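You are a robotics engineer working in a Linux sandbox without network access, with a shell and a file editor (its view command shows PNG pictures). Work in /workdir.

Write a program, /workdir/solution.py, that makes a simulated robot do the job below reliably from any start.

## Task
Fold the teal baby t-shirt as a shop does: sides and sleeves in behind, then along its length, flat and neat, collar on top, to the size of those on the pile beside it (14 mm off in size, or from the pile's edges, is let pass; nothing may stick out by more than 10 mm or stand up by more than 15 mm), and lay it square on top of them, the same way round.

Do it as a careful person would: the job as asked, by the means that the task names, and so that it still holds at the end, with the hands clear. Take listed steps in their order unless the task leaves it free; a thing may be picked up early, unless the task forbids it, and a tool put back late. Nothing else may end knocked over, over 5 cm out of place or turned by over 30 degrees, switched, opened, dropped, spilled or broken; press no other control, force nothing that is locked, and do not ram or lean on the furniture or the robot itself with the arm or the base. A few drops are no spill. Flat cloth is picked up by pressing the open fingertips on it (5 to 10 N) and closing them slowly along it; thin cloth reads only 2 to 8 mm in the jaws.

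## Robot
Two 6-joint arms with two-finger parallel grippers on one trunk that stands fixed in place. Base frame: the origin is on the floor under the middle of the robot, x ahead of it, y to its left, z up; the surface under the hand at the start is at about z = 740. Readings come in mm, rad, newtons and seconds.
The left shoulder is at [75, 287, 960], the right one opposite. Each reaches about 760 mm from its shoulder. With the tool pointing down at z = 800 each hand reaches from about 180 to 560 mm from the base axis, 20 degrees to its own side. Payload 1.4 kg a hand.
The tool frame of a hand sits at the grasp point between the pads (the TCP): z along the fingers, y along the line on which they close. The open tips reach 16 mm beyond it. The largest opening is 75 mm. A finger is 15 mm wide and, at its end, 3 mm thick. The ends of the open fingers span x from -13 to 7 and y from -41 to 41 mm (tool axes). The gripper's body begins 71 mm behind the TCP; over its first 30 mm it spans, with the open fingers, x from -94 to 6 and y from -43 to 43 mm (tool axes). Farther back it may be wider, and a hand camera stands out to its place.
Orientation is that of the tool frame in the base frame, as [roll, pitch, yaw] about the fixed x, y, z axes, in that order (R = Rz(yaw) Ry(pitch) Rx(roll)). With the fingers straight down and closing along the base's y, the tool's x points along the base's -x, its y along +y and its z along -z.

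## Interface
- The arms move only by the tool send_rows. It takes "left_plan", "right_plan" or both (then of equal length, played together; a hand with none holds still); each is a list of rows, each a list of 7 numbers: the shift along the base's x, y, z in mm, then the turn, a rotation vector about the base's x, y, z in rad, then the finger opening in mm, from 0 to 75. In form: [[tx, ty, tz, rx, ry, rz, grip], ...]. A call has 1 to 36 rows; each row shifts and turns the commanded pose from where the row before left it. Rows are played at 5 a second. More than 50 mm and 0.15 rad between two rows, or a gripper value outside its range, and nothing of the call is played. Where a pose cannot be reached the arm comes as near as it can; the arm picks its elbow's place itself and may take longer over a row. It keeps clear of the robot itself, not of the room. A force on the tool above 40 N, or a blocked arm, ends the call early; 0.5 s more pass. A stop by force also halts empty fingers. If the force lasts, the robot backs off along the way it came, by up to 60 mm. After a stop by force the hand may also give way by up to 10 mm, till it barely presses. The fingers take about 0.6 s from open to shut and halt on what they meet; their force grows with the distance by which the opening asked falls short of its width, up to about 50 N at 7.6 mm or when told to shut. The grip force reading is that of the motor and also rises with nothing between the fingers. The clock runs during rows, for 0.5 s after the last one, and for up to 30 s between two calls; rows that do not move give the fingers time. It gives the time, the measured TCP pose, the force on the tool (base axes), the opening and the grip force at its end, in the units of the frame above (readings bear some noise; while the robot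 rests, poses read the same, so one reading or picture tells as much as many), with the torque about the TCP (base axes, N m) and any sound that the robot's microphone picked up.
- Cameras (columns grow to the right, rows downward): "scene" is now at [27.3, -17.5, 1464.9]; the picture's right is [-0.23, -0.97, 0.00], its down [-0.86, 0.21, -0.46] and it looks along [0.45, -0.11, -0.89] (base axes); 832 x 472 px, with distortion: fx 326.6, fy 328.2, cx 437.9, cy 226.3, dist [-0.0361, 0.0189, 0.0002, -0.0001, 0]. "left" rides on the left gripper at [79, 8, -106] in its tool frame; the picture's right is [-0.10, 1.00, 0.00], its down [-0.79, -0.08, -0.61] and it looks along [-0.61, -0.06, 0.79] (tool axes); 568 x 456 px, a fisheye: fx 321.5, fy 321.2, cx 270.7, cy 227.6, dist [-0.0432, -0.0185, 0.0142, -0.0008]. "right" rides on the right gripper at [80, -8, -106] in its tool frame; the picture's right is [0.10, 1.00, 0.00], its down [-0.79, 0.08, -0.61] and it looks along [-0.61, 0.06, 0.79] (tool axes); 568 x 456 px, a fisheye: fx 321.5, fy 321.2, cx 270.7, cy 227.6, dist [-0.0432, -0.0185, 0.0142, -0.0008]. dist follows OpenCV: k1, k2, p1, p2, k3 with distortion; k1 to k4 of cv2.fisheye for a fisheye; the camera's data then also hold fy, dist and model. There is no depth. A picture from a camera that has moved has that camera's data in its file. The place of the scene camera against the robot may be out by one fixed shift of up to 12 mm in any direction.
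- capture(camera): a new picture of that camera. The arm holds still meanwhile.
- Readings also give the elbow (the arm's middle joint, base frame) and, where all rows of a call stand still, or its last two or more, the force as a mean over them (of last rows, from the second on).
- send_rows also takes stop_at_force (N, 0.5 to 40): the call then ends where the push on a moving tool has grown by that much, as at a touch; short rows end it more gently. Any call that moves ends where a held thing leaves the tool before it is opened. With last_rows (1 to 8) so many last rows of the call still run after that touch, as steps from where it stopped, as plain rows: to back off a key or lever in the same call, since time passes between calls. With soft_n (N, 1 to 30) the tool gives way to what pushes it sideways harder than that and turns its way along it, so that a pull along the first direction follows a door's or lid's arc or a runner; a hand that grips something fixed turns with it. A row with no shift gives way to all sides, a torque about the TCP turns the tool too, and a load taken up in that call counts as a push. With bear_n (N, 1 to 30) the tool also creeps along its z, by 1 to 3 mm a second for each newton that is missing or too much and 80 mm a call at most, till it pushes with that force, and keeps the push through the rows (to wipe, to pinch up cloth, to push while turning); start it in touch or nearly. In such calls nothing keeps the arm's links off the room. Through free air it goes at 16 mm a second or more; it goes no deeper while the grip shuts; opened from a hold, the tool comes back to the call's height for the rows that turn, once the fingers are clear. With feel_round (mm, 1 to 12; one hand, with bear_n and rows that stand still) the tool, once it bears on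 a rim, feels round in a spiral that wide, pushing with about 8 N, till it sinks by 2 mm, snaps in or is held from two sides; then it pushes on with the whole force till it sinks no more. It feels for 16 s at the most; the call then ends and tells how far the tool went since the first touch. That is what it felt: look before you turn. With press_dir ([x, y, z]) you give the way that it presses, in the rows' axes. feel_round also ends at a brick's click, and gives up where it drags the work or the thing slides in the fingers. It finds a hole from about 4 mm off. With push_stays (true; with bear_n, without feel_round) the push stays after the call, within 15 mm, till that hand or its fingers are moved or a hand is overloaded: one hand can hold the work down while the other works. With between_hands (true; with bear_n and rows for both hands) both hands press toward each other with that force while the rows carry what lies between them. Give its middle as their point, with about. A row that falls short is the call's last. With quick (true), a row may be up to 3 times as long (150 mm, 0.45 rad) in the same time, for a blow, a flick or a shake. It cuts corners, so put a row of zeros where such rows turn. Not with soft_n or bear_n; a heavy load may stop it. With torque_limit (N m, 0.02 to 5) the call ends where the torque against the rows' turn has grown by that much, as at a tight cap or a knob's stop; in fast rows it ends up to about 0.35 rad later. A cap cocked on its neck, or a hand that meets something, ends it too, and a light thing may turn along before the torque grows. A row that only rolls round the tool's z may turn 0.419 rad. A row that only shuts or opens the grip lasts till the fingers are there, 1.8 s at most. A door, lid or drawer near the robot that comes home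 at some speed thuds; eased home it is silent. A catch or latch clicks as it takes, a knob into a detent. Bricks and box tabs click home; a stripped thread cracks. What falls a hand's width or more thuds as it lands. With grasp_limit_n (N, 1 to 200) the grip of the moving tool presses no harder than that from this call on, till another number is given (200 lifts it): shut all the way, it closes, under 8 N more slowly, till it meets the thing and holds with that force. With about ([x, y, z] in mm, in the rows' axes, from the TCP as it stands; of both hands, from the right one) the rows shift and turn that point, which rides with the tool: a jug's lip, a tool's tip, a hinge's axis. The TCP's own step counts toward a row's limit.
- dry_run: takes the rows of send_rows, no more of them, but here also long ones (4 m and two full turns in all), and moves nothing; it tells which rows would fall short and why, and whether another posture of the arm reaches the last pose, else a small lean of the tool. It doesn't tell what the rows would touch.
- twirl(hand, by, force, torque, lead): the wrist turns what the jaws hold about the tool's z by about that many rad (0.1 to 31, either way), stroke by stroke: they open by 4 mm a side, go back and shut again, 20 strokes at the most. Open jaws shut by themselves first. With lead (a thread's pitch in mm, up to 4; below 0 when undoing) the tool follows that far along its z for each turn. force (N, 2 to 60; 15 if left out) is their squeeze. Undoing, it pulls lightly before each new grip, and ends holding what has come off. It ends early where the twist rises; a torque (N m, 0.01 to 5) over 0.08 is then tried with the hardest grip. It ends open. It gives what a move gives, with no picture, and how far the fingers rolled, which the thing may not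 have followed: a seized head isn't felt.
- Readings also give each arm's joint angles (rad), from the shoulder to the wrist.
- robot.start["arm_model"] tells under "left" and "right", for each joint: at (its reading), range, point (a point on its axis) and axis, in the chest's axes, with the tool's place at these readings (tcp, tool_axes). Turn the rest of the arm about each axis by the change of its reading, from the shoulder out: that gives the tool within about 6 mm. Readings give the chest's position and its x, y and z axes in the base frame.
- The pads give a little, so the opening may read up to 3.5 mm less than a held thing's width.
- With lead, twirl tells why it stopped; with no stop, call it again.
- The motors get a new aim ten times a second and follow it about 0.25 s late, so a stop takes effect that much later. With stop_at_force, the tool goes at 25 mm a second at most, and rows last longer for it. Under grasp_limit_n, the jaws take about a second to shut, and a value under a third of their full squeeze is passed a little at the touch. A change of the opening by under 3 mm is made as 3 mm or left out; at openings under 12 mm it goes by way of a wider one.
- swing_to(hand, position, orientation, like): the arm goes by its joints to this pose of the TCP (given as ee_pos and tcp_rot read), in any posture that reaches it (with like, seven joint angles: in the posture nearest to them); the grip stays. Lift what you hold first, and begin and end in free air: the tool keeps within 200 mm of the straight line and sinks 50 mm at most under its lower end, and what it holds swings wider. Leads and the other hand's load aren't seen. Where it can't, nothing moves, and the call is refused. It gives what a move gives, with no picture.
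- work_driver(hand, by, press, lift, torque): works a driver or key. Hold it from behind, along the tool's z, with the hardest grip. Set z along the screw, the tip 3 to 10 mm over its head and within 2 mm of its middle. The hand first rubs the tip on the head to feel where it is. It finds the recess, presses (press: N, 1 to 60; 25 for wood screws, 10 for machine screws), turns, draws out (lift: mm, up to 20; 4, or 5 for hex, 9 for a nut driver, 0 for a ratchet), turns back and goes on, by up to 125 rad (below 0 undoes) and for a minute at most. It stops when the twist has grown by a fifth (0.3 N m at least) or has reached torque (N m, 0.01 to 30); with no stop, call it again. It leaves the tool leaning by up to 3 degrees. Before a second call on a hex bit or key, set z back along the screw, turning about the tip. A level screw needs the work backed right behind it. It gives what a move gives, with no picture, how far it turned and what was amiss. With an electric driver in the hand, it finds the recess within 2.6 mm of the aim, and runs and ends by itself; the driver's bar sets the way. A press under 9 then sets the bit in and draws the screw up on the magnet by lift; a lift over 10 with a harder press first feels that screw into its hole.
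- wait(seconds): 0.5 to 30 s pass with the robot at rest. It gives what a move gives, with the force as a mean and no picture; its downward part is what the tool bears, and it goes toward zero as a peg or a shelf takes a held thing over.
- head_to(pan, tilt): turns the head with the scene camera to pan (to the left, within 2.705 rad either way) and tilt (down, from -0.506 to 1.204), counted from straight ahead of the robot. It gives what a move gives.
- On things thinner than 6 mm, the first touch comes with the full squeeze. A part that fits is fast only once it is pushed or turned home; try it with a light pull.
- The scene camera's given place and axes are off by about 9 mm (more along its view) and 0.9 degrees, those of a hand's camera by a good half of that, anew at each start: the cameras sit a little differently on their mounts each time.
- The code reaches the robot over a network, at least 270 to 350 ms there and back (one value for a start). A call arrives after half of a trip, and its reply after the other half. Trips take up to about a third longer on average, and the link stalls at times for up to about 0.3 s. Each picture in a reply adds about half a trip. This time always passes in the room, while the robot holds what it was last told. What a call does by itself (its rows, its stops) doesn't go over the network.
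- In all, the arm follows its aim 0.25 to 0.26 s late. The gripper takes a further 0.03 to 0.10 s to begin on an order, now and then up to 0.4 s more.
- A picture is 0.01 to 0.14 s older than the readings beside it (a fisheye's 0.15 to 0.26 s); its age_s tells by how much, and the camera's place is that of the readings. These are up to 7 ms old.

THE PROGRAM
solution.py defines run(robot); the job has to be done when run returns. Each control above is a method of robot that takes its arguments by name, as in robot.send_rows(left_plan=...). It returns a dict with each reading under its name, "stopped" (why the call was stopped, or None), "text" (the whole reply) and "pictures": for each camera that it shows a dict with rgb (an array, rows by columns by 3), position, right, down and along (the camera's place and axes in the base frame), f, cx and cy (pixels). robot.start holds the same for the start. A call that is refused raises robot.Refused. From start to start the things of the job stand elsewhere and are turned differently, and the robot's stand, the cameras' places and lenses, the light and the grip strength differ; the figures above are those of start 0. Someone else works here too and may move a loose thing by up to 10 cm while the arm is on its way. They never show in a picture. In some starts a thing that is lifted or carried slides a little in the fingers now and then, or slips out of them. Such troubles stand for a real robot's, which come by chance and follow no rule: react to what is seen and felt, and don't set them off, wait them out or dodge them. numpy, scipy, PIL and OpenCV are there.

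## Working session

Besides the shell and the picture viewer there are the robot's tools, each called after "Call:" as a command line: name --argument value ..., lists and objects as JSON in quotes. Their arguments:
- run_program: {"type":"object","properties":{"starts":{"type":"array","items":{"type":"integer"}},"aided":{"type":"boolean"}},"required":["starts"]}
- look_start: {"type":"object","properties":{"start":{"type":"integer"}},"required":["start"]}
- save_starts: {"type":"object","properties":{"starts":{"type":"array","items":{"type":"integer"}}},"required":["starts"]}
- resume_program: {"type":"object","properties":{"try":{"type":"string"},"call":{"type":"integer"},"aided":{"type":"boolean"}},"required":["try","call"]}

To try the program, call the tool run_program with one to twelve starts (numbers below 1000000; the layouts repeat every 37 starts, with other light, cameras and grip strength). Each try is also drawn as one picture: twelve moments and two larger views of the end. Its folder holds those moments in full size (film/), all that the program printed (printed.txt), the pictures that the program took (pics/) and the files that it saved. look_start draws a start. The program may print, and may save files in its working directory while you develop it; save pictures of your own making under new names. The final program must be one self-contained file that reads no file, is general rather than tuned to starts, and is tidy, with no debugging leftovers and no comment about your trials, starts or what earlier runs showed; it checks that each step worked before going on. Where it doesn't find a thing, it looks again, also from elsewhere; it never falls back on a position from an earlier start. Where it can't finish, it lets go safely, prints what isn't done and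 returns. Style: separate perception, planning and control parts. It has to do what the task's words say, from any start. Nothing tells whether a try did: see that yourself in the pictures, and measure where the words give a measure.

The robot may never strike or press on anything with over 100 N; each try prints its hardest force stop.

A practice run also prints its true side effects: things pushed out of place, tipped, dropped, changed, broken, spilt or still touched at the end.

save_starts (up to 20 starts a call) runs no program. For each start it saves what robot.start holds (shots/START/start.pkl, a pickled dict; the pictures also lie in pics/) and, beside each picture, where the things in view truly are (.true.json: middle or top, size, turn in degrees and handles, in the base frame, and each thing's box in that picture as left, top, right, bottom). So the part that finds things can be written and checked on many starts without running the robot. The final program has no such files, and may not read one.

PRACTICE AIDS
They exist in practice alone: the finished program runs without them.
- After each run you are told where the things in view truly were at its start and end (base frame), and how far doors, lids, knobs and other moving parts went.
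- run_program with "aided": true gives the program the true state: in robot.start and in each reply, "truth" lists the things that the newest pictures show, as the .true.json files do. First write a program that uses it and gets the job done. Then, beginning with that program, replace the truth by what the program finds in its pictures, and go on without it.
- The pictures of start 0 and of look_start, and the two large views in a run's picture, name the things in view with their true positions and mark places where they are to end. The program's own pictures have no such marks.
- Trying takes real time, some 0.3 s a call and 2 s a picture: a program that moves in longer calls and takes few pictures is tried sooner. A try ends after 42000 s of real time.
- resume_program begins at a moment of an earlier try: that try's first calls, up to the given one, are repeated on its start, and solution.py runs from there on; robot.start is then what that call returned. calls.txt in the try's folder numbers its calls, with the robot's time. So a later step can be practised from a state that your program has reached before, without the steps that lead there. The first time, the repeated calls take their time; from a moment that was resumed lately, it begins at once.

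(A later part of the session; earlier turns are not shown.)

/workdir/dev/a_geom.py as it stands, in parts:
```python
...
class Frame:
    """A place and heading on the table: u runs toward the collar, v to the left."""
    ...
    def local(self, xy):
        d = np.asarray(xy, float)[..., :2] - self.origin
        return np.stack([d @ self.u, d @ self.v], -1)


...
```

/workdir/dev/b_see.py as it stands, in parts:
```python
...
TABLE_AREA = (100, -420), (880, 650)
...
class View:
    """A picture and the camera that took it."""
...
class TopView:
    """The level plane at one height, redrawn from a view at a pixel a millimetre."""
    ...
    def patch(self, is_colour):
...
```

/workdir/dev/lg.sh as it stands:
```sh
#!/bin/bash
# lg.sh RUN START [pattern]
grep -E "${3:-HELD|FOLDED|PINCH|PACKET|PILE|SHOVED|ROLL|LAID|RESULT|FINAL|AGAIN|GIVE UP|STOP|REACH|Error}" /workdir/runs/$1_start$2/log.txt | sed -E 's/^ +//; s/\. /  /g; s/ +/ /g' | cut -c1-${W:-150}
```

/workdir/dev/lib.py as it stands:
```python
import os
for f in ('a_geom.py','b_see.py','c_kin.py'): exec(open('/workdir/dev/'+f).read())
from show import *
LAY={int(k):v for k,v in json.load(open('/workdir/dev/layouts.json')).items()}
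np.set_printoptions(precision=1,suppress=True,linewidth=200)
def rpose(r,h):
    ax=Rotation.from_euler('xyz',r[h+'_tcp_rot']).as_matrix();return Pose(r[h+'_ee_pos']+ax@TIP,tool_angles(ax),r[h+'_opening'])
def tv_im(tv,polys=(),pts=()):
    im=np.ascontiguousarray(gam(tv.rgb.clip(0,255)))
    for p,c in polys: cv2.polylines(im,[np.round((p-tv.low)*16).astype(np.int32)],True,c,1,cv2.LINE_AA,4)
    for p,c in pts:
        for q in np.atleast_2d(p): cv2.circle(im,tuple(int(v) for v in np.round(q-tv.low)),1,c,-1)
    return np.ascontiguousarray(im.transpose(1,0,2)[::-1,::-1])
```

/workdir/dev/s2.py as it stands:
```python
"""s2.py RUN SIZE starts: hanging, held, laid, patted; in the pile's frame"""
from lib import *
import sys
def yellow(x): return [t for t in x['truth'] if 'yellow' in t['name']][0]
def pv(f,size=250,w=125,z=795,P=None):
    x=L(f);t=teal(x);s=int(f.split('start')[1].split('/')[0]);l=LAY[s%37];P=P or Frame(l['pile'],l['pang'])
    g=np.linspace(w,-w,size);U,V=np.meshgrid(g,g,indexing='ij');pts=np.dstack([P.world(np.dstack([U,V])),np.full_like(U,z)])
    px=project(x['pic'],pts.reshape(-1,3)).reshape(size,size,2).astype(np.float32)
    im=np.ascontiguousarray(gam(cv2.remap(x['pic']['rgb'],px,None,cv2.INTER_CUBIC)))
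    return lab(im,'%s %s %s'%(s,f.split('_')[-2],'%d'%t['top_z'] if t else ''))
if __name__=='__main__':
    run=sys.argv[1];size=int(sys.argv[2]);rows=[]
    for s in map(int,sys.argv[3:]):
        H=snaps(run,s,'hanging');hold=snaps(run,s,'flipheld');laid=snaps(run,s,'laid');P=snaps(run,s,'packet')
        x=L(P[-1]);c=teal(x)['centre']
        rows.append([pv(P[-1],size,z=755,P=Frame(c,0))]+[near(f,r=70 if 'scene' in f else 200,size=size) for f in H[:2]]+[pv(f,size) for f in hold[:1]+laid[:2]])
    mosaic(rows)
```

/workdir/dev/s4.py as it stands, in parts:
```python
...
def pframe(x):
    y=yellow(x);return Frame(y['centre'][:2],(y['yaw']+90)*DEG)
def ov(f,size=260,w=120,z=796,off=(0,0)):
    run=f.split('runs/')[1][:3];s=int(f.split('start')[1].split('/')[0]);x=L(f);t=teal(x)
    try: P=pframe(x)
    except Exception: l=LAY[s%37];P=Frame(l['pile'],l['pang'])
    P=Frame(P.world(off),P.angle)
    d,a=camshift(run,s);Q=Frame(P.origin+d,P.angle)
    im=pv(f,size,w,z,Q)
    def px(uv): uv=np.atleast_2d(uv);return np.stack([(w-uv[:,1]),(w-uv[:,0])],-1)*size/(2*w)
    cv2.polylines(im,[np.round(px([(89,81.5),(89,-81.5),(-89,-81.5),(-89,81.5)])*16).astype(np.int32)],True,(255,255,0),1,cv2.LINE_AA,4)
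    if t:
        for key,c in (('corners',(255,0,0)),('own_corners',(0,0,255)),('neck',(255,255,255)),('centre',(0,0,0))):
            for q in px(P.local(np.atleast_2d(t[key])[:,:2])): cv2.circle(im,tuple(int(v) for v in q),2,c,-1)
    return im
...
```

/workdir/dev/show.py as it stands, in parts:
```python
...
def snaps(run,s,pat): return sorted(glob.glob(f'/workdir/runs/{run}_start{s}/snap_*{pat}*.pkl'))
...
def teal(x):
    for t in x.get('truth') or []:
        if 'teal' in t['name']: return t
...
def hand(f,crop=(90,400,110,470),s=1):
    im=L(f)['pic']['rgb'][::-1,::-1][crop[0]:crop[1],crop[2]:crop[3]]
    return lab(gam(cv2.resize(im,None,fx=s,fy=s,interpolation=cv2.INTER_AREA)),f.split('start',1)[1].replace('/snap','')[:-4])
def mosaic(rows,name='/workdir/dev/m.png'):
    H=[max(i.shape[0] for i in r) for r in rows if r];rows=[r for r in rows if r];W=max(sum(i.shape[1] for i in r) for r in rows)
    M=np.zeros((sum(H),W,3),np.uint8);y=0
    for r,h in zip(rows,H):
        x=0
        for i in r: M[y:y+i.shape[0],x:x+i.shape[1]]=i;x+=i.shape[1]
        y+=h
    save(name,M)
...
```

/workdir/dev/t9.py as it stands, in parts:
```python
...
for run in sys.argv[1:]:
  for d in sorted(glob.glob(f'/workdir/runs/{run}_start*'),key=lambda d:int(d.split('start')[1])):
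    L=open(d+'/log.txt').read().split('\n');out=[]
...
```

```bash
cd /workdir/dev; for r in 031 032 033; do for d in ../runs/${r}_start*; do s=${d##*start}; echo -n "$r/$s: "; sed -n '/ROLL/,/HOLDING/p' $d/log.txt | grep -E "PINCH|touch left" | sed -E 's/PINCH left //; s/touch left /T:/' | tr '\n' ';' | cut -c1-260; echo; done; done
```

```text
031/0: 
031/11: 
031/14: 
031/16: 
031/2: 
031/24: 
031/27: 
031/30: 
031/33: 
031/35: 
031/5: 
031/9: 
032/0: T:True 1.0;0 7.7 yaw -8 lean 15 tilt 33 open 51.0 z 3.7;

032/11: T:True 0.5;0 6.3 yaw -11 lean -10 tilt 19 open 41.0 z 5.8;

032/14: 
032/16: T:True 1.6;0 6.4 yaw -21 lean 37 tilt 33 open 51.0 z 7.0;

032/2: T:True -2.8;0 6.7 yaw 20 lean 24 tilt 20 open 41.0 z 5.4;

032/24: T:True 4.3;0 6.7 yaw 8 lean 23 tilt 33 open 51.0 z 4.5;

032/27: 
032/30: T:True 0.8;0 4.0 yaw -6 lean 25 tilt 20 open 41.0 z 4.3;T:True 0.1;1 0.0 yaw -6 lean 25 tilt 20 open 45.0 z 1.0;T:True -0.3;2 0.0 yaw -6 lean 25 tilt 20 open 49.0 z 1.3;T:True 0.2;0 4.6 yaw -6 lean 37 tilt 20 open 40.0 z 6.0;T:True 0.3;1 1.5 yaw -6 lean 37 til

032/35: T:True 1.4;0 6.3 yaw -23 lean -11 tilt 19 open 41.0 z 5.1;

032/5: T:True -1.5;0 4.9 yaw 12 lean 28 tilt 20 open 41.0 z 4.9;T:True -0.0;1 4.2 yaw 12 lean 28 tilt 20 open 45.0 z 5.1;T:True -0.3;2 4.2 yaw 12 lean 28 tilt 20 open 49.0 z 6.1;

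032/8: T:True -0.3;0 6.5 yaw 4 lean 19 tilt 33 open 51.0 z 5.3;

032/9: T:True -0.8;0 7.6 yaw 26 lean 38 tilt 33 open 51.0 z 4.8;

033/0: T:True 1.1;0 7.0 yaw -7 lean 21 tilt 33 open 51.0 z 4.5;

033/1: T:True 1.2;0 6.7 yaw -20 lean -10 tilt 31 open 51.0 z 6.3;

033/11: T:True 4.0;0 6.8 yaw -4 lean -15 tilt 30 open 51.0 z 5.4;

033/14: T:True -0.5;0 6.3 yaw 8 lean 35 tilt 33 open 52.0 z 4.7;

033/16: T:True 2.1;0 7.3 yaw -20 lean 37 tilt 32 open 51.0 z 5.8;

033/2: T:True -2.2;0 4.9 yaw 15 lean 40 tilt 31 open 50.0 z 5.0;T:True 0.2;1 3.5 yaw 15 lean 40 tilt 31 open 54.0 z 5.0;T:True 0.8;2 4.6 yaw 15 lean 40 tilt 31 open 58.0 z 3.6;

033/24: T:True 1.9;0 6.7 yaw 7 lean 29 tilt 33 open 51.0 z 5.2;

033/27: 
033/30: T:True 1.3;0 4.0 yaw -4 lean 37 tilt 32 open 50.0 z 2.5;T:True -0.5;1 3.3 yaw -4 lean 37 tilt 32 open 54.0 z 2.7;T:True 0.6;2 2.2 yaw -4 lean 37 tilt 32 open 58.0 z 2.6;T:True -0.6;0 5.1 yaw -6 lean 36 tilt 33 open 51.0 z 3.3;

033/5: T:True 0.5;0 5.3 yaw 19 lean 32 tilt 33 open 51.0 z 5.5;

033/8: T:True -0.5;0 6.7 yaw 8 lean 20 tilt 33 open 51.0 z 5.0;

033/9: T:True -1.2;0 7.6 yaw 19 lean 40 tilt 31 open 54.0 z 4.5;
```

```bash
cd /workdir/dev; cat > s6.py <<'EOF'
"""s6.py RUN:START ... : slid top view, hover, hand pictures after the scoop"""
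from s4 import *
rows=[]
for a in sys.argv[1:]:
    run,s=a.split(':');s=int(s)
    sl=snaps(run,s,'slid');n=int(sl[0].split('snap_')[1][:2]) if sl else 0
    pile=snaps(run,s,'pile')[0];n=int(pile.split('snap_')[1][:2])
    sl=[f for f in sl if int(f.split('snap_')[1][:2])>n]
    x=L(sl[0]);c=teal(x)['centre'];P=pframe(x)
    sh=[f for f in snaps(run,s,'shut_left') if int(f.split('snap_')[1][:2])>n]
    rows.append([pv(sl[0],290,120,755,Frame(c,P.angle))]+[hand(f,(60,350,120,460)) for f in sh[:3]])
mosaic(rows)
EOF
python3 s6.py 033:2 033:30 033:5 033:9
```

```text
(no output)
```

View /workdir/dev/m.png

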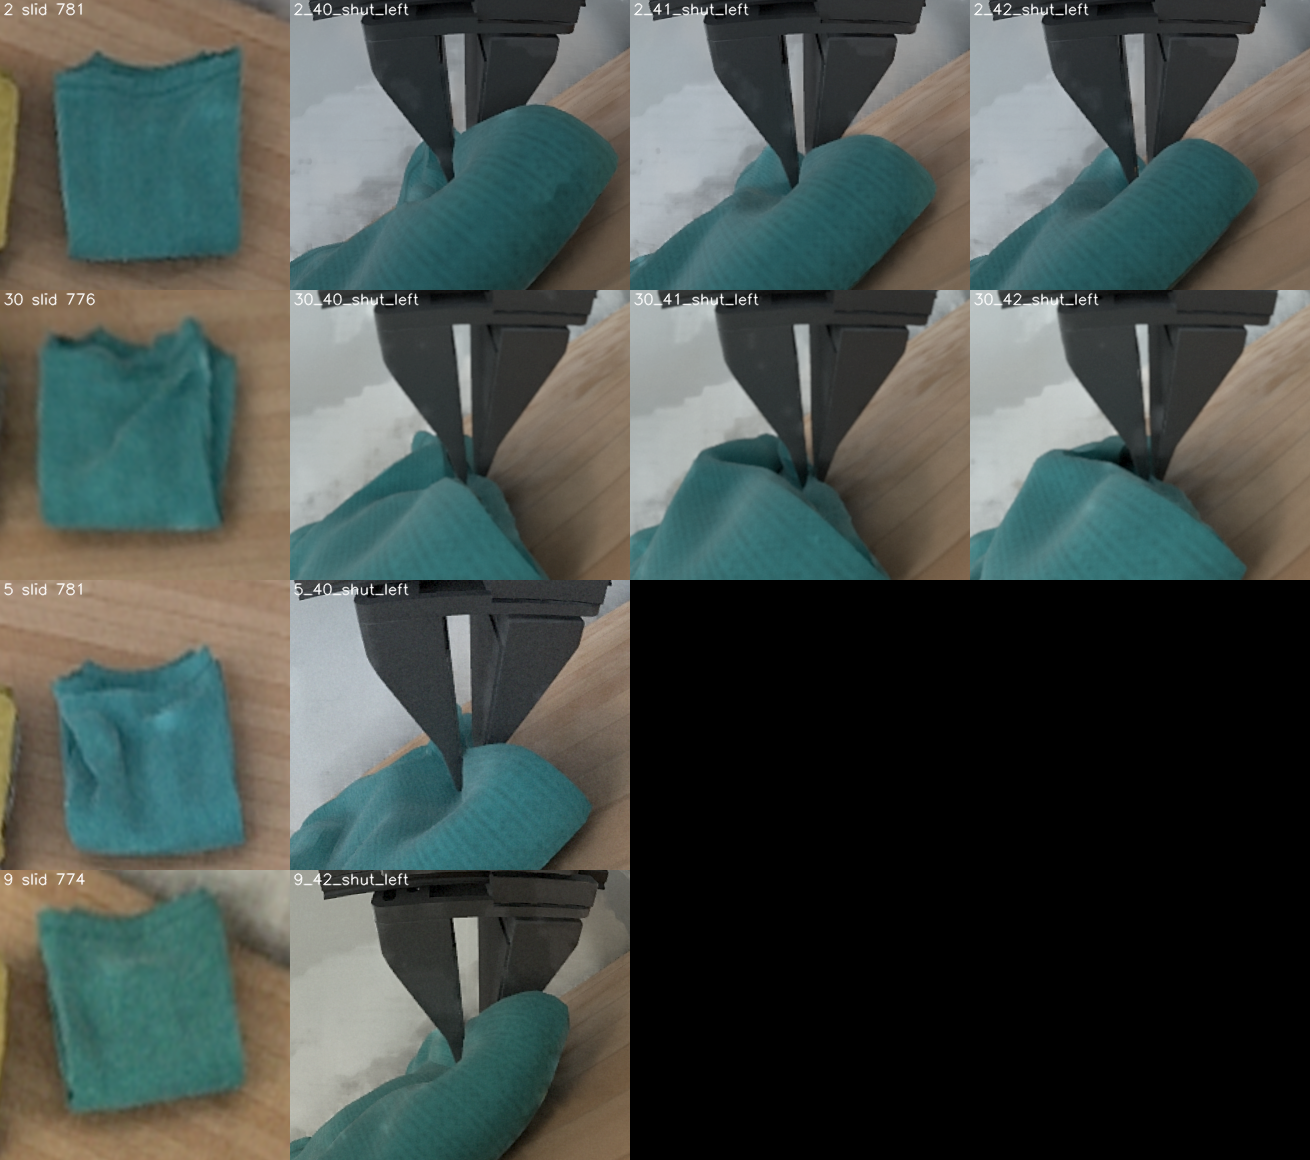

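```bash
cd /workdir/dev; cat > t10.py <<'EOF'
from s4 import *
import re
def num(f): return int(f.split('snap_')[1][:2])
for run in ('032','033'):
  for d in sorted(glob.glob(f'/workdir/runs/{run}_start*')):
    if not os.path.isdir(d): continue
    s=int(d.split('start')[1])
    pile=snaps(run,s,'pile')
    if not pile: continue
    n=num(pile[0]);hv=[f for f in snaps(run,s,'hover') if num(f)>n];sh=[f for f in snaps(run,s,'shut_left') if num(f)>n]
    if not sh: continue
    a,b=L(hv[0]),L(sh[0]);P=pframe(L(pile[0]));ta,tb=teal(a),teal(b)
    F=Frame(ta['centre'],P.angle)
    if tb is None: print(run,s,'none');continue
    oc=lambda t:F.local(np.array(t['own_corners'])[:,:2])
    print(run,s,'op',b['reading']['left_opening'],'dc',F.local(tb['centre']).round(),'dneck',(F.local(tb['neck'])-F.local(ta['neck'])).round(),'own',str(oc(ta).round().tolist()).replace('.0',''),'d',str((oc(tb)-oc(ta))[:,1].round().tolist()).replace('.0',''),ta['top_z'],tb['top_z'])
print(ta)
EOF
python3 t10.py; ./lg.sh 033 30 "HELD|FOLDED|PINCH|PACKET|follow"; ./lg.sh 032 30 "HELD|FOLDED|PINCH|PACKET|follow" | head -22
```

```text
032 0 op 7.7 dc [-1.  6.] dneck [-1.  8.] own [[84, -34], [90, 33], [14, -35], [16, 38]] d [7, 7, 9, 7] 776.0 773.0
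032 11 op 6.3 dc [-4.  6.] dneck [-5. -0.] own [[89, -34], [87, 30], [15, -49], [-3, 53]] d [1, 0, 10, 6] 775.0 775.0
032 16 op 6.4 dc [2. 3.] dneck [1. 7.] own [[85, -36], [85, 30], [11, -39], [25, 36]] d [7, 6, 5, 4] 775.0 776.0
032 2 op 6.7 dc [ 1. -3.] dneck [ 1. -1.] own [[79, -10], [78, 21], [10, -15], [24, 38]] d [-3, -1, -3, -3] 773.0 787.0
032 24 op 6.7 dc [-0.  6.] dneck [-0.  7.] own [[85, -31], [94, 49], [11, -16], [11, 37]] d [9, 7, 6, 5] 777.0 777.0
032 30 op 4.0 dc [2. 2.] dneck [1. 8.] own [[100, -27], [88, 38], [6, -36], [20, 38]] d [10, 8, 4, 3] 778.0 778.0
032 35 op 6.3 dc [-6.  5.] dneck [-5.  1.] own [[90, -38], [86, 32], [-5, -45], [16, 31]] d [4, 1, 8, 5] 779.0 779.0
032 5 op 4.9 dc [ 2. -4.] dneck [1. 4.] own [[82, -19], [87, 49], [13, -17], [21, 44]] d [5, 2, -1, -4] 773.0 771.0
032 8 op 6.5 dc [-2.  8.] dneck [-1. 10.] own [[81, -21], [76, 37], [17, -43], [16, 32]] d [10, 9, 13, 8] 773.0 772.0
032 9 op 7.6 dc [3. 8.] dneck [ 3. 11.] own [[84, -32], [84, 38], [9, -39], [19, 29]] d [11, 11, 12, 9] 776.0 774.0
033 0 op 7.0 dc [-0.  9.] dneck [-1. 12.] own [[81, -37], [88, 33], [17, -48], [12, 44]] d [13, 13, 16, 10] 776.0 775.0
033 1 op 6.7 dc [-7.  8.] dneck [-7.  9.] own [[75, -28], [78, 30], [18, -55], [21, 42]] d [12, 8, 16, 7] 775.0 775.0
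033 11 op 6.8 dc [-8.  7.] dneck [-7.  8.] own [[68, -73], [65, 38], [29, -49], [25, 46]] d [22, 7, 16, 7] 776.0 780.0
033 14 op 6.3 dc [1. 3.] dneck [-0. 10.] own [[82, -33], [74, 30], [19, -43], [17, 46]] d [12, 7, 10, 4] 771.0 772.0
033 16 op 7.3 dc [4. 4.] dneck [ 2. 10.] own [[83, -37], [78, 61], [15, -43], [10, 41]] d [10, 11, 9, 5] 775.0 776.0
033 2 op 4.9 dc [3. 1.] dneck [2. 6.] own [[86, -42], [70, 47], [17, -53], [7, 57]] d [6, 4, 9, 1] 781.0 780.0
033 24 op 6.7 dc [1. 4.] dneck [1. 8.] own [[76, -21], [77, 32], [9, -35], [25, 37]] d [10, 7, 9, 4] 772.0 770.0
033 30 op 4.0 dc [-0.  4.] dneck [0. 8.] own [[92, -24], [80, 27], [5, -37], [22, 42]] d [11, 8, 5, 5] 776.0 775.0
033 5 op 5.3 dc [0. 5.] dneck [-0.  9.] own [[87, -15], [71, 41], [15, -22], [5, 53]] d [10, 9, 7, 3] 781.0 781.0
033 8 op 6.7 dc [-3.  9.] dneck [-4. 12.] own [[77, -25], [76, 54], [24, -49], [15, 41]] d [13, 11, 16, 9] 779.0 778.0
033 9 op 7.6 dc [6. 8.] dneck [6. 8.] own [[90, -18], [74, 42], [14, -42], [22, 31]] d [8, 9, 9, 7] 774.0 775.0
{'name': 'teal baby t-shirt', 'centre': [530.0, 196.0, 751.0], 'corners': [[513.0, 93.0, 752.0], [639.0, 185.0, 744.0], [549.0, 307.0, 765.0], [427.0, 211.0, 752.0]], 'top_z': 774.0, 'own_corners': [[618.0, 222.0, 745.0], [575.0, 268.0, 746.0], [562.0, 166.0, 749.0], [535.0, 234.0, 757.0]], 'lies_open': 0.28, 'neck': [603.0, 245.0, 742.0]}
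PINCH left 0 2.0 yaw 7 lean 23 tilt 0 open 35.0 z 1.2
PINCH right 0 2.2 yaw 13 lean 33 tilt 0 open 29.0 z 1.3
follow pinched [-0.2 11.4] -0.2 100
follow held [-3.7 -7.4] 1.9 100
HELD left wish [74 73.] excess [4.2 2.3] [1.8, 2.2]
follow folded [-1.9 -4.1] 0.8 100
FOLDED left [77 74.] max 77.9
PINCH right 0 2.2 yaw -18 lean 25 tilt 0 open 34.0 z 1.7
PINCH left 0 1.8 yaw -30 lean 23 tilt 0 open 32.0 z 2.2
follow pinched [-1.6 -8.6] 0.8 100
follow held [0.4 1.3] -0.4 100
HELD right wish [71 72.] excess [6.4 nan] [2.0, 1.5]
follow folded [-1 0.9] 0.0 100
FOLDED right [72.7 75.6] max 77.6
PINCH left 0 4.0 yaw -92 lean 30 tilt 4 open 32.0 z 4.7
PINCH right 0 2.6 yaw 88 lean 30 tilt 4 open 32.0 z 4.6
follow drawn [-137.5 6.7] -0.5 100
PACKET [458.7 49 ] 1.6 [173.5 159.1]
PACKET [458.7 49.1] 1.6 [173.5 159.1]
PINCH left 0 4.0 yaw -4 lean 37 tilt 32 open 50.0 z 2.5
PINCH left 1 3.3 yaw -4 lean 37 tilt 32 open 54.0 z 2.7
PINCH left 2 2.2 yaw -4 lean 37 tilt 32 open 58.0 z 2.6
PACKET [532.2 232.3] 2.0 [170.6 165.5]
PINCH left 0 5.1 yaw -6 lean 36 tilt 33 open 51.0 z 3.3
PINCH left 0 2.4 yaw 17 lean 22 tilt 0 open 33.0 z 1.2
PINCH right 0 2.2 yaw 33 lean 40 tilt 0 open 37.0 z 0.8
follow pinched [-4.4 17.9] -1.3 100
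follow held [-4 -3.7] 1.4 100
HELD left wish [76 77.] excess [-2.3 2.1] [2.4, 2.2]
follow folded [-2.4 -4 ] 1.0 100
FOLDED left [72.4 77.7] max 79.1
PINCH right 0 1.8 yaw -20 lean 22 tilt 0 open 34.0 z 2.0
PINCH left 0 2.0 yaw -20 lean 14 tilt 0 open 29.0 z 1.2
follow pinched [ -3.1 -10 ] 1.0 100
follow held [2 2.6] -0.5 100
HELD right wish [79.6 76.3] excess [10.8 nan] [1.5, 1.5]
follow folded [-1.9 -1.4] 1.0 99
FOLDED right [78.1 80.3] max 82.3
PINCH left 0 2.0 yaw -91 lean 30 tilt 4 open 32.0 z 4.9
PINCH right 0 3.5 yaw 89 lean 30 tilt 4 open 33.0 z 4.2
PINCH left 1 3.5 yaw -91 lean 30 tilt 4 open 36.0 z 4.5
follow drawn [-133.9 1.4] 0.5 100
PACKET [464.6 52.5] -0.0 [178.1 162 ]
PACKET [464.6 52.5] -0.0 [178.1 162 ]
PINCH left 0 4.0 yaw -6 lean 25 tilt 20 open 41.0 z 4.3
PINCH left 1 0.0 yaw -6 lean 25 tilt 20 open 45.0 z 1.0
```

```bash
cd /workdir/dev; cat s2.py; cat > s7.py <<'EOF'
"""s7.py TAG SIZE RUN:START...: top views of one stage"""
from s4 import *
tag=sys.argv[1];size=int(sys.argv[2]);ims=[]
for a in sys.argv[3:]:
    run,s=a.split(':')
    for s in ([int(s)] if s!='*' else sorted(int(d.split('start')[1]) for d in glob.glob(f'/workdir/runs/{run}_start*') if os.path.isdir(d))):
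        f=[f for f in snaps(run,s,tag) if 'scene' in f]
        if not f: continue
        x=L(f[0]);t=teal(x)
        if t: c=t['centre']
        else: c=TopView(View(x['pic']),*TABLE_AREA,8).patch(is_teal).centre
        ims.append(pv(f[0],size,125,752,Frame(c,0)))
n=1500//size
mosaic([ims[k:k+n] for k in range(0,len(ims),n)])
EOF
python3 s7.py packet 250 033:* 032:*
```

```text
"""s2.py RUN SIZE starts: hanging, held, laid, patted; in the pile's frame"""
from lib import *
import sys
def yellow(x): return [t for t in x['truth'] if 'yellow' in t['name']][0]
def pv(f,size=250,w=125,z=795,P=None):
    x=L(f);t=teal(x);s=int(f.split('start')[1].split('/')[0]);l=LAY[s%37];P=P or Frame(l['pile'],l['pang'])
    g=np.linspace(w,-w,size);U,V=np.meshgrid(g,g,indexing='ij');pts=np.dstack([P.world(np.dstack([U,V])),np.full_like(U,z)])
    px=project(x['pic'],pts.reshape(-1,3)).reshape(size,size,2).astype(np.float32)
    im=np.ascontiguousarray(gam(cv2.remap(x['pic']['rgb'],px,None,cv2.INTER_CUBIC)))
    return lab(im,'%s %s %s'%(s,f.split('_')[-2],'%d'%t['top_z'] if t else ''))
if __name__=='__main__':
    run=sys.argv[1];size=int(sys.argv[2]);rows=[]
    for s in map(int,sys.argv[3:]):
        H=snaps(run,s,'hanging');hold=snaps(run,s,'flipheld');laid=snaps(run,s,'laid');P=snaps(run,s,'packet')
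        x=L(P[-1]);c=teal(x)['centre']
        rows.append([pv(P[-1],size,z=755,P=Frame(c,0))]+[near(f,r=70 if 'scene' in f else 200,size=size) for f in H[:2]]+[pv(f,size) for f in hold[:1]+laid[:2]])
    mosaic(rows)
```

View /workdir/dev/m.png

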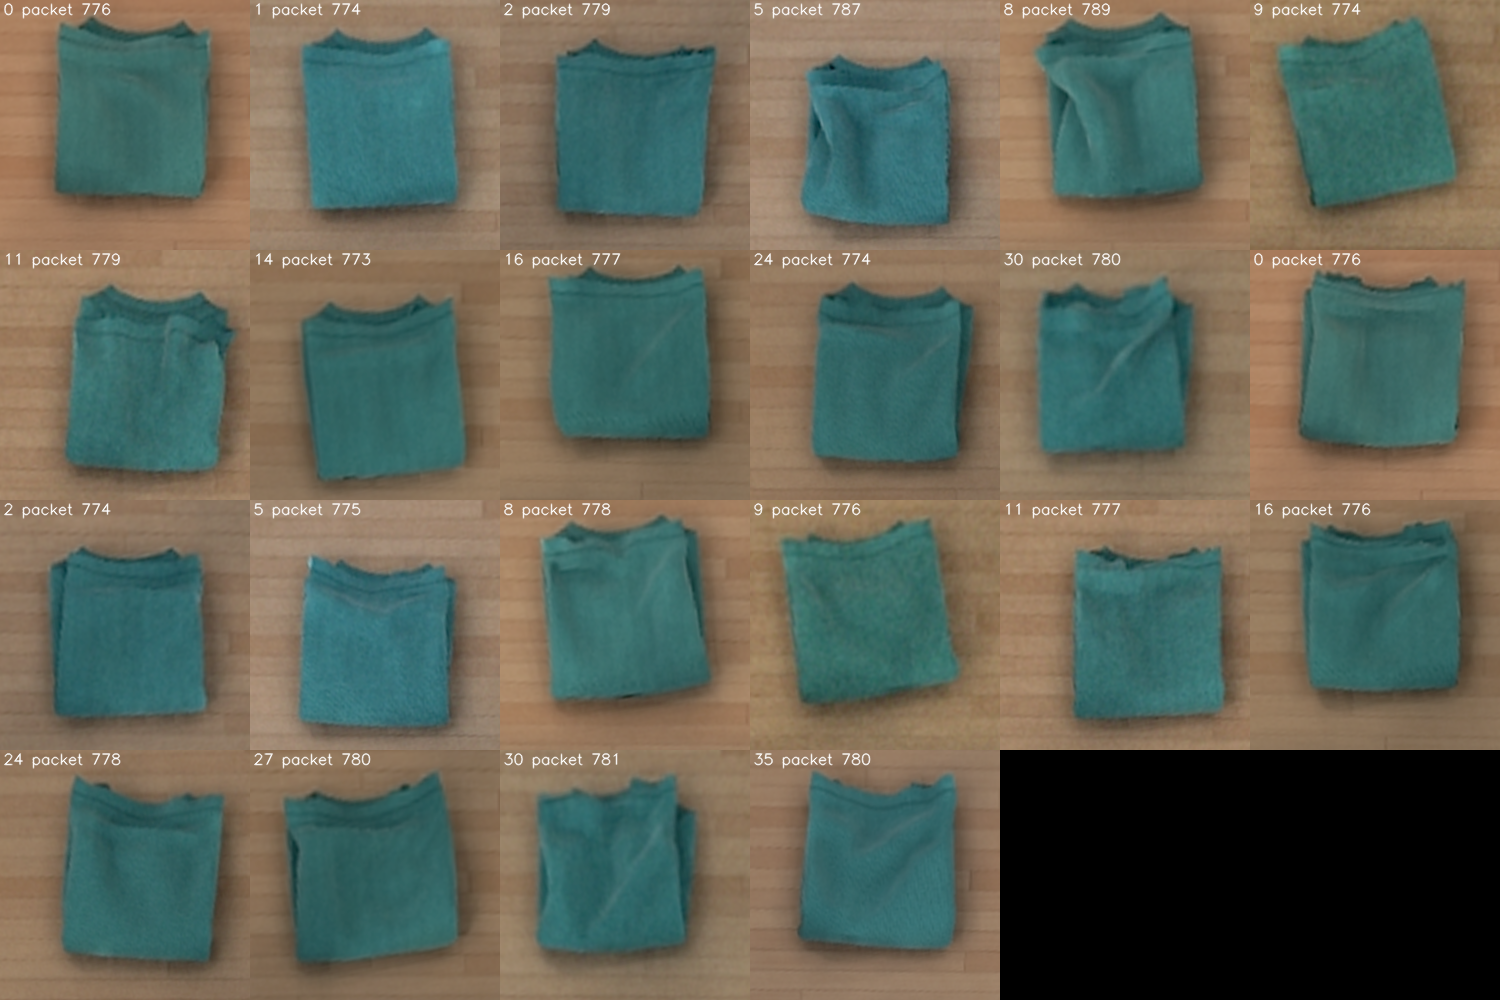

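```bash
cd /workdir/dev; cat > s8.py <<'EOF'
from s4 import *
rows=[]
for a in sys.argv[1:]:
    run,s=a.split(':');s=int(s)
    x=L(snaps(run,s,'packet')[0]);c=teal(x)['centre']
    sh=[f for f in snaps(run,s,'shut') if int(f.split('snap_')[1][:2])<int(snaps(run,s,'drawn')[0].split('snap_')[1][:2])]
    rows.append([hand(f,(100,350,150,430)) for f in sh[-2:]]+[pv(snaps(run,s,t)[0],250,140,752,Frame(c,0)) for t in ('drawn','hemheld','packet')])
mosaic(rows)
EOF
python3 s8.py 033:30 033:24 033:2 033:8 033:1; for s in 30 24 2 8 1; do echo == $s; sed -n '/follow drawn/,/PACKET/p' ../runs/033_start$s/log.txt | grep " t[0-9]" | cut -c1-200 | head -3; done
```

```text
== 30
 t161.7 w1928 n14 |l tip [504 114 772] err [-0.8 -0.3 2.7] r[ 0 -0 0] F [-7 1 1] op 3.7 |r tip [497 -13 773] err [-0.3 -1.2 3.9] r[-1 -0 0] F [-0 0 2] op 2.6 
 t162.9 w1976 n3 |r tip [499 -11 768] err [ 1 -0.8 2.6] r[-0 -0 0] F [-4 -1 1] op 2.6 
 t170.2 w2081 n29 |l tip [264 418 965] err [-0.5 -1.8 0.1] r[-0 -0 -0] F [-1 -1 -2] op 40.0 |r tip [ 198 -220 986] err [0.4 0.3 0.6] r[0 0 1] F [ 0 1 -0] op 40.0 
== 24
 t164.5 w2233 n14 |l tip [500 172 775] err [ 0.9 -2  6.2] r[-1 -0 -0] F [-8 -1 1] op 2.6 |r tip [487 51 769] err [-0.9 -1.1 -0.3] r[-0 -0 -0] F [-4 -1 0] op 3.2 
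 t165.8 w2299 n3 |l tip [498 173 768] err [-0.7 -2.6 4.9] r[-1 -0 -0] F [ 5 -2 0] op 2.6 
 t173.3 w2431 n29 |l tip [266 420 969] err [ 0.7 -0.4 3.8] r[-0 -1 -1] F [ 0 0 -0] op 40.3 |r tip [ 196 -222 981] err [-1.9 -1.8 -3.6] r[1 1 0] F [ 0 1 -3] op 40.3 
== 2
 t183.9 w2230 n13 |l tip [494 -1 772] err [-1.4 -2.2 2.9] r[ 0 0 -0] F [ 0 -0 2] op 2.6 |r tip [ 489 -128 775] err [-2  1.6 6.2] r[ 1 -0 1] F [-1 0 2] op 3.2 
 t185.2 w2285 n3 |r tip [ 490 -129 768] err [-3.5 1.7 5.1] r[1 0 0] F [-4 0 1] op 3.2 
 t197.4 w2595 n28 |l tip [262 421 966] err [-2.6 0.7 1.1] r[ 0 0 -0] F [-3 -3 -3] op 39.4 |r tip [ 197 -220 988] err [-1.3 0.3 2.9] r[ 0 -0 1] F [-1 -3 -4] op 40.3 
== 8
 t175.1 w2114 n14 |l tip [490 118 775] err [ 1.1 -1.4 5.5] r[-0 -1 -0] F [-8 -0 0] op 2.7 |r tip [501 -6 774] err [0.4 1.4 4.5] r[-0 -0 0] F [-9 -2 0] op 2.9 
 t176.3 w2154 n3 |l tip [488 120 769] err [ 0.6 -1.3 5.8] r[-0 -0 -0] F [ 0 -1 3] op 2.7 |r tip [500 -8 769] err [-0.2 0.8 4.2] r[-0 -0 0] F [1 2 1] op 2.9 
 t183.4 w2281 n28 |l tip [265 420 967] err [-0.2 -0.1 2.3] r[-0 -0 -0] F [-4 -2 -2] op 40.3 |r tip [ 198 -221 985] err [-0 -0.8 0.4] r[0 0 0] F [ 0 1 -2] op 40.3 
== 1
 t187.4 w2369 n14 |l tip [496 102 772] err [ 1.5 -1.2 3.4] r[-0 -1 0] F [-11  1  1] op 2.2 |r tip [497 -23 773] err [-1.6 -2.4 3.8] r[-0 0 0] F [-7 -1 1] op 4.0 
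 t188.6 w2419 n3 |r tip [499 -21 769] err [-0.9 -2.7 4.1] r[-0 0 0] F [-8 -2 0] op 4.0 
 t196.6 w2567 n28 |l tip [266 419 968] err [ 0.9 -0.7 2.5] r[ 0 -0 -0] F [-3 -3 -3] op 40.2 |r tip [ 197 -224 985] err [-0.5 -3.6 0.5] r[1 1 0] F [1 1 0] op 40.2 
```

View /workdir/dev/m.png

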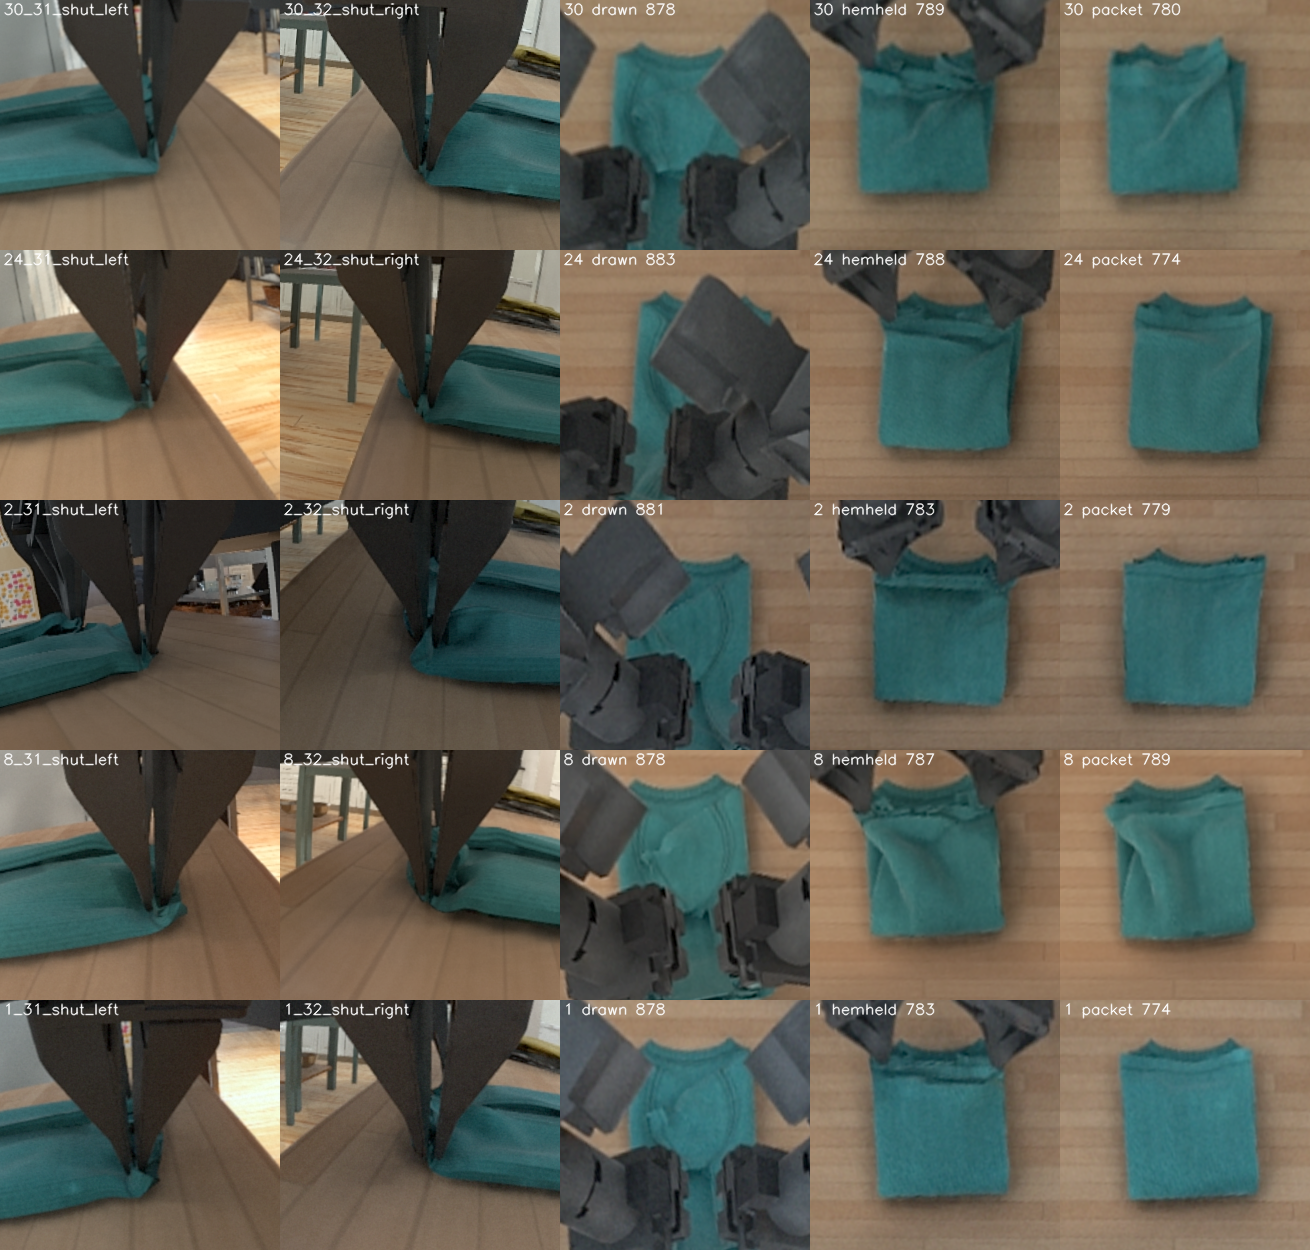

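```bash
cd /workdir/dev; for r in 032 033; do for d in ../runs/${r}_start*; do [ -d $d ] || continue; s=${d##*start}; echo -n "$r/$s: "; grep -E "VARY|ROLL|ASTRAY|HOLDING|LAID|FINAL" $d/log.txt | sed -E 's/\. /  /g; s/\.\]/]/g; s/ +/ /g; s/\[ /[/g' | tr '\n' ';' | sed -E 's/.*(ASTRAY[^;]*;ROLL)/\1/' | sed 's/HOLDING/H/g;s/ASTRAY/A/' | cut -c1-330; echo; done; done; grep -n "SIDE_HOLD\|BALANCE\|LANDING\|ROLL_WAY" old8/d_plan.py | head
```

```text
032/0: A [4 -6.6] -1.1;ROLL 23 [-1 15 33] [-4 15 -30] [7 10 -48];LAID [1.3 2.6] -5.3 [167.5 185 ];LAID [-1.6 1.2] -5.4 [169.8 185.9];FINAL [-88.9 -95.4] [87.1 95.1] off 22.9;LAID [-0.8 -0.1] -4.0 [167.5 186.9];

032/11: A [2.8 -6.9] 1.6;ROLL 20 [3 -10 19] [-2 -2 -31] [-7 7 -41];LAID [8.7 3.6] 10.0 [173.5 156.6];LAID [7 3.2] 9.2 [174.1 157.7];FINAL [-87.3 -81.2] [100 90] off 11.0;LAID [6.9 3.3] 9.3 [174 157.4];LAID [5.3 4.5] 12.1 [172.2 157.4];LAID [1.7 1.1] 8.7 [169.4 166.6];

032/14: VARY 14 20.0;

032/16: A [-2 -6] -0.9;ROLL 22 [-1 37 33] [0 42 -29] [5 47 -45];LAID [-3.1 7 ] -0.7 [165.9 183.5];LAID [-7.6 2.2] 2.1 [167.5 178.1];FINAL [-89.9 -84.8] [78.3 93.3] off 15.1;LAID [-6 1.2] 2.3 [164 179.9];LAID [4.1 -2.7] 3.9 [166 180.6];

032/2: A [1.4 -8.1] -0.7;ROLL 20 [-2 24 20] [0 23 -35] [0 23 -58];LAID [3 7.6] -15.6 [173.4 183.3];LAID [-3.7 6.1] -10.9 [176.1 185.3];FINAL [-101.1 -94.5] [80.3 99.2] off 22.3;LAID [-3.7 5.5] -10.1 [174.7 185.6];LAID [-3.8 3.5] -10.1 [175.7 181.8];LAID [-0.3 3.1] -11.3 [176.4 184.4];

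032/24: A [-4.6 -1.1] 2.1;ROLL 22 [2 23 33] [-3 23 -31] [4 23 -52];LAID [-11.2 8.3] -5.8 [172.1 179.4];LAID [-14.9 4.5] -4.3 [172.2 176 ];FINAL [-104.6 -87.3] [70.6 89.1] off 18.4;LAID [-15.9 2.1] -0.8 [169.7 176 ];LAID [-5.4 0.5] -1.1 [164.8 179.4];

032/27: A [-1.6 -1.3] 1.4;ROLL 22 [1 5 33] [-0 5 -30] [-0 5 -58];

032/30: A [-0.9 -1.3] -1.6;ROLL 20 [-2 37 20] [0 37 -34] [2 38 -55];

032/35: A [-1.8 -7.8] 1.1;ROLL 20 [1 -11 19] [-2 -4 -32] [-8 5 -45];LAID [6.5 0.6] 6.3 [162 185.9];LAID [4.1 0.9] 5.3 [167 186.2];FINAL [-84.9 -89 ] [93.9 98.1] off 23.2;LAID [4.1 0.9] 5.3 [167 186.3];LAID [-1.1 0.5] 5.7 [173.3 186.4];

032/5: A [-3.7 -0.1] -0.1;ROLL 20 [-0 28 20] [0 28 -35] [1 28 -59];LAID [1.4 15.1] -19.5 [176.3 169.2];LAID [-2.6 14 ] -17.6 [177.7 162.5];FINAL [-106.9 -83.1] [82.4 109.5] off 28.0;LAID [-5.8 -0.3] -12.6 [176.8 163.8];LAID [7.6 -0.2] -12.6 [170.8 163.9];

032/8: A [-0.9 -3.9] 1.6;ROLL 22 [2 19 33] [0 19 -30] [0 20 -56];LAID [-6 5.1] -4.2 [175.6 179.1];LAID [-9.4 3 ] -2.8 [173.6 174.6];FINAL [-99 -87.4] [76.2 93.5] off 12.8;LAID [-7.4 2.9] -2.7 [171.6 174.7];LAID [-6.3 3.2] -3.5 [172.6 176.3];

032/9: A [6.2 -3.1] 0.5;ROLL 22 [-3 38 33] [0 36 -30] [0 36 -58];LAID [-4.5 6.1] -7.4 [170.7 170.2];LAID [-5.9 6.5] -7.7 [172.3 169.5];FINAL [-98.5 -85.9] [75.1 98.7] off 17.2;LAID [-5.7 5.4] -6.3 [169.2 170.3];LAID [-5.8 5.9] -7.9 [172.1 166.6];LAID [-2 3.6] -8.2 [171.8 171.9];

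033/0: A [4.2 -1 ] 0.2;ROLL 22 [0 21 33] [-0 21 -29] [-0 21 -58];H [9.3 0.1] -4.2 [3 56];H [1 2.6] 2.0 [-13 58];LAID [-1.4 4.8] 3.3 [172.3 160.2];LAID [-5.2 2.6] 4.8 [173.5 160.5];FINAL [-96.6 -73.2] [85.7 83.7] off 8.3;

033/1: A [5.3 -2 ] 0.1;ROLL 22 [7 -10 31] [-1 -2 -28] [-12 17 -29];H [20.1 10.3] 15.5 [-6 56];H [18.4 12.4] 16.7 [-14.3 58 ];H [15.2 14.2] 16.8 [-19 60];LAID [11 12.8] 17.0 [177.6 152.3];LAID [9.6 10.3] 17.9 [174.6 150.2];FINAL [-93.2 -78.4] [107.5 99.3] off 18.5;

033/11: A [-4.4 -2.7] 0.6;ROLL 22 [10 -15 30] [-1 -8 -29] [-11 7 -39];H [11.4 -6 ] 0.8 [-6 56];H [6.2 3.1] 6.5 [-18.6 63.5];H [5.4 5.6] 6.5 [-17.6 65.5];LAID [3.9 9.1] 6.9 [176.1 176.3];LAID [3.1 2.2] 8.0 [177.6 164.8];FINAL [-93.2 -80.2] [98.4 88.9] off 9.4;

033/14: A [1.1 -4.7] 0.3;ROLL 22 [-4 35 33] [0 34 -29] [0 34 -58];H [3.3 -3.8] -13.5 [3 56];H [-3.8 -1.1] -7.2 [-17.7 58.5];H [-5.8 2.1] -4.7 [-21.9 60.5];LAID [-7.7 4.9] -4.0 [181.1 160.1];LAID [-11.8 3.8] -1.7 [182 160.1];FINAL [-103.6 -78.3] [77.9 82.8] off 14.6;

033/16: A [-6 -2.7] 0.5;ROLL 22 [0 37 32] [0 43 -29] [5 49 -46];H [13.5 -6.4] 5.6 [17 56];H [10.9 1.6] 8.0 [8 62.9];H [8.2 5.4] 7.5 [5.1 64.9];LAID [2.6 10 ] 11.7 [172.4 171 ];LAID [1.5 5.1] 12.6 [175.4 166 ];FINAL [-98.5 -84.2] [93.3 99.7] off 18.2;

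033/2: A [1.9 -4 ] 2.5;ROLL 22 [-7 40 31] [0 38 -30] [0 38 -58];H [22.8 -28 ] -14.6 [17 56];H [19 -8.3] -17.0 [-8 84.6];H [8.3 -4.2] -11.8 [-33 86.6];LAID [9.8 3.5] -15.5 [165.1 217.3];LAID [9.9 4 ] -16.3 [164.3 218.5];FINAL [-93.6 -121.9] [81.1 110.4] off 55.5;

033/24: A [-5.8 -4.2] 1.1;ROLL 22 [1 29 33] [-0 29 -29] [-0 30 -57];H [5.9 -3.7] -10.5 [3 56];H [-1.3 0.8] -3.4 [-17.1 58.6];LAID [-4.4 5.8] -0.9 [175.2 166.7];LAID [-9.7 2.1] 2.1 [179.2 166 ];FINAL [-100 -78.5] [81.6 87.1] off 11.0;

033/27: VARY 27 -2.0 0.0;

033/30: A [-3.5 -1.9] -0.6;ROLL 23 [-1 36 33] [-10 36 -30] [7 35 -50];H [13.3 -13.2] -1.4 [17 56];H [12.8 -5.1] 0.1 [-1.1 71.9];H [10.8 -1.9] 1.2 [-16.3 78.1];LAID [7.5 -7.8] 0.8 [175.5 192.2];LAID [5.8 -9.4] 3.5 [183.2 192 ];FINAL [-86.5 -104.3] [98.8 87 ] off 29.0;

033/5: A [-1.4 1.6] 0.9;ROLL 22 [6 32 33] [7 31 -29] [7 31 -58];H [2.2 0 ] 1.1 [-12.7 54.2];LAID [0.7 6 ] -0.1 [171.7 164.3];LAID [-3.6 3.1] 0.6 [169.9 159.9];FINAL [-88.4 -77.4] [81.9 82.2] off 8.1;

033/8: A [1 -9.9] -1.7;ROLL 22 [5 20 33] [7 20 -30] [7 20 -58];H [-2.5 -0.4] -1.4 [-12.7 54.2];LAID [-3.7 2 ] -1.7 [169.1 159.7];LAID [-7.7 -1.5] 0.7 [170.5 160.6];FINAL [-93.2 -81 ] [78.2 79.3] off 10.8;

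033/9: A [7.9 -5.3] 0.1;ROLL 22 [-10 40 31] [7 38 -29] [7 38 -58];H [-0.1 -5.6] -11.8 [-12.7 54.2];H [-5.6 -2.6] -7.1 [-27 56.3];H [-6.6 -1.1] -5.9 [-28.7 58.3];LAID [-10.3 3 ] -2.9 [172.5 163.8];LAID [-14.4 2.6] -2.2 [174.9 163.1];FINAL [-103.5 -80.7] [71.3 86.8] off 17.7;

13:BALANCE = -9.0  # of the folded shirt, from its middle
15:ROLL_WAY = np.array([(-218, 25, 2), (-170, 58, -14), (-105, 72, -28), (-60, 86, -38), (-25, 102, -44), (5, 104, -49),
164:    spot, turn = np.array([BALANCE, 0]), 1.065 * (goal.angle - packet.angle)
172:    return np.array([BALANCE, shape[abs(shape[:, 0] - BALANCE) < 12, 1].min() + PACKET.bite])
180:    fading = np.interp(ROLL_WAY[:, 0], (-105, 20), (1, 0))[:, None]
181:    places = pile.world(ROLL_WAY[:, :1] * [0, 1] + [BALANCE, 0] + fading * astray)
183:           + [at_height(xy, PILE_TOP + z) for xy, z in zip(places, ROLL_WAY[:, 1])])
184:    tilts = np.append([SCOOP_TILT, SCOOP_TILT - 6], ROLL_WAY[:, 2])[:, None]
```

```bash
cd /workdir/dev; ls ../runs/*/snap_*hanging*scene* | sed -E 's/.*runs\///; s/\/snap.*//' | sort | uniq | tr '\n' ' '; ls -d ../runs/03[0-3]_start* | sed 's/.*runs\///' | tr '\n' ' '; ls ../runs/033_start1 | grep -v snap; ls ../runs/033_start1/film
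```

```text
029_start26 030_start0 030_start11 030_start14 030_start16 030_start24 030_start26 030_start30 030_start33 030_start35 030_start5 030_start8 030_start9 031_start0 031_start11 031_start14 031_start16 031_start2 031_start24 031_start27 031_start30 031_start33 031_start35 031_start5 031_start9 030_start0 030_start11 030_start14 030_start16 030_start24 030_start26 030_start30 030_start33 030_start35 030_start5 030_start8 030_start9 031_start0 031_start11 031_start14 031_start16 031_start2 031_start24 031_start27 031_start30 031_start33 031_start35 031_start5 031_start9 032_start0 032_start11 032_start14 032_start16 032_start2 032_start24 032_start27 032_start30 032_start35 032_start5 032_start8 032_start9 033_start0 033_start1 033_start11 033_start14 033_start16 033_start2 033_start24 033_start27 033_start30 033_start5 033_start8 033_start9 calls.txt
film
film.png
log.txt
pics
printed.txt
solution.py
00_0s.png
01_16s.png
02_65s.png
03_84s.png
04_108s.png
05_124s.png
06_146s.png
07_168s.png
08_197s.png
09_215s.png
10_249s.png
11_287s.png
```

```bash
cd /workdir/dev; python3 s2.py 031 215 0 9 11 14 24 35; sed -n '/^def rolling_track/,/^def release/p' ../runs/031_start0/solution.py | head -40; grep -n "ROLL_WAY =" -A2 ../runs/031_start0/solution.py
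```

```text
(no output)
```

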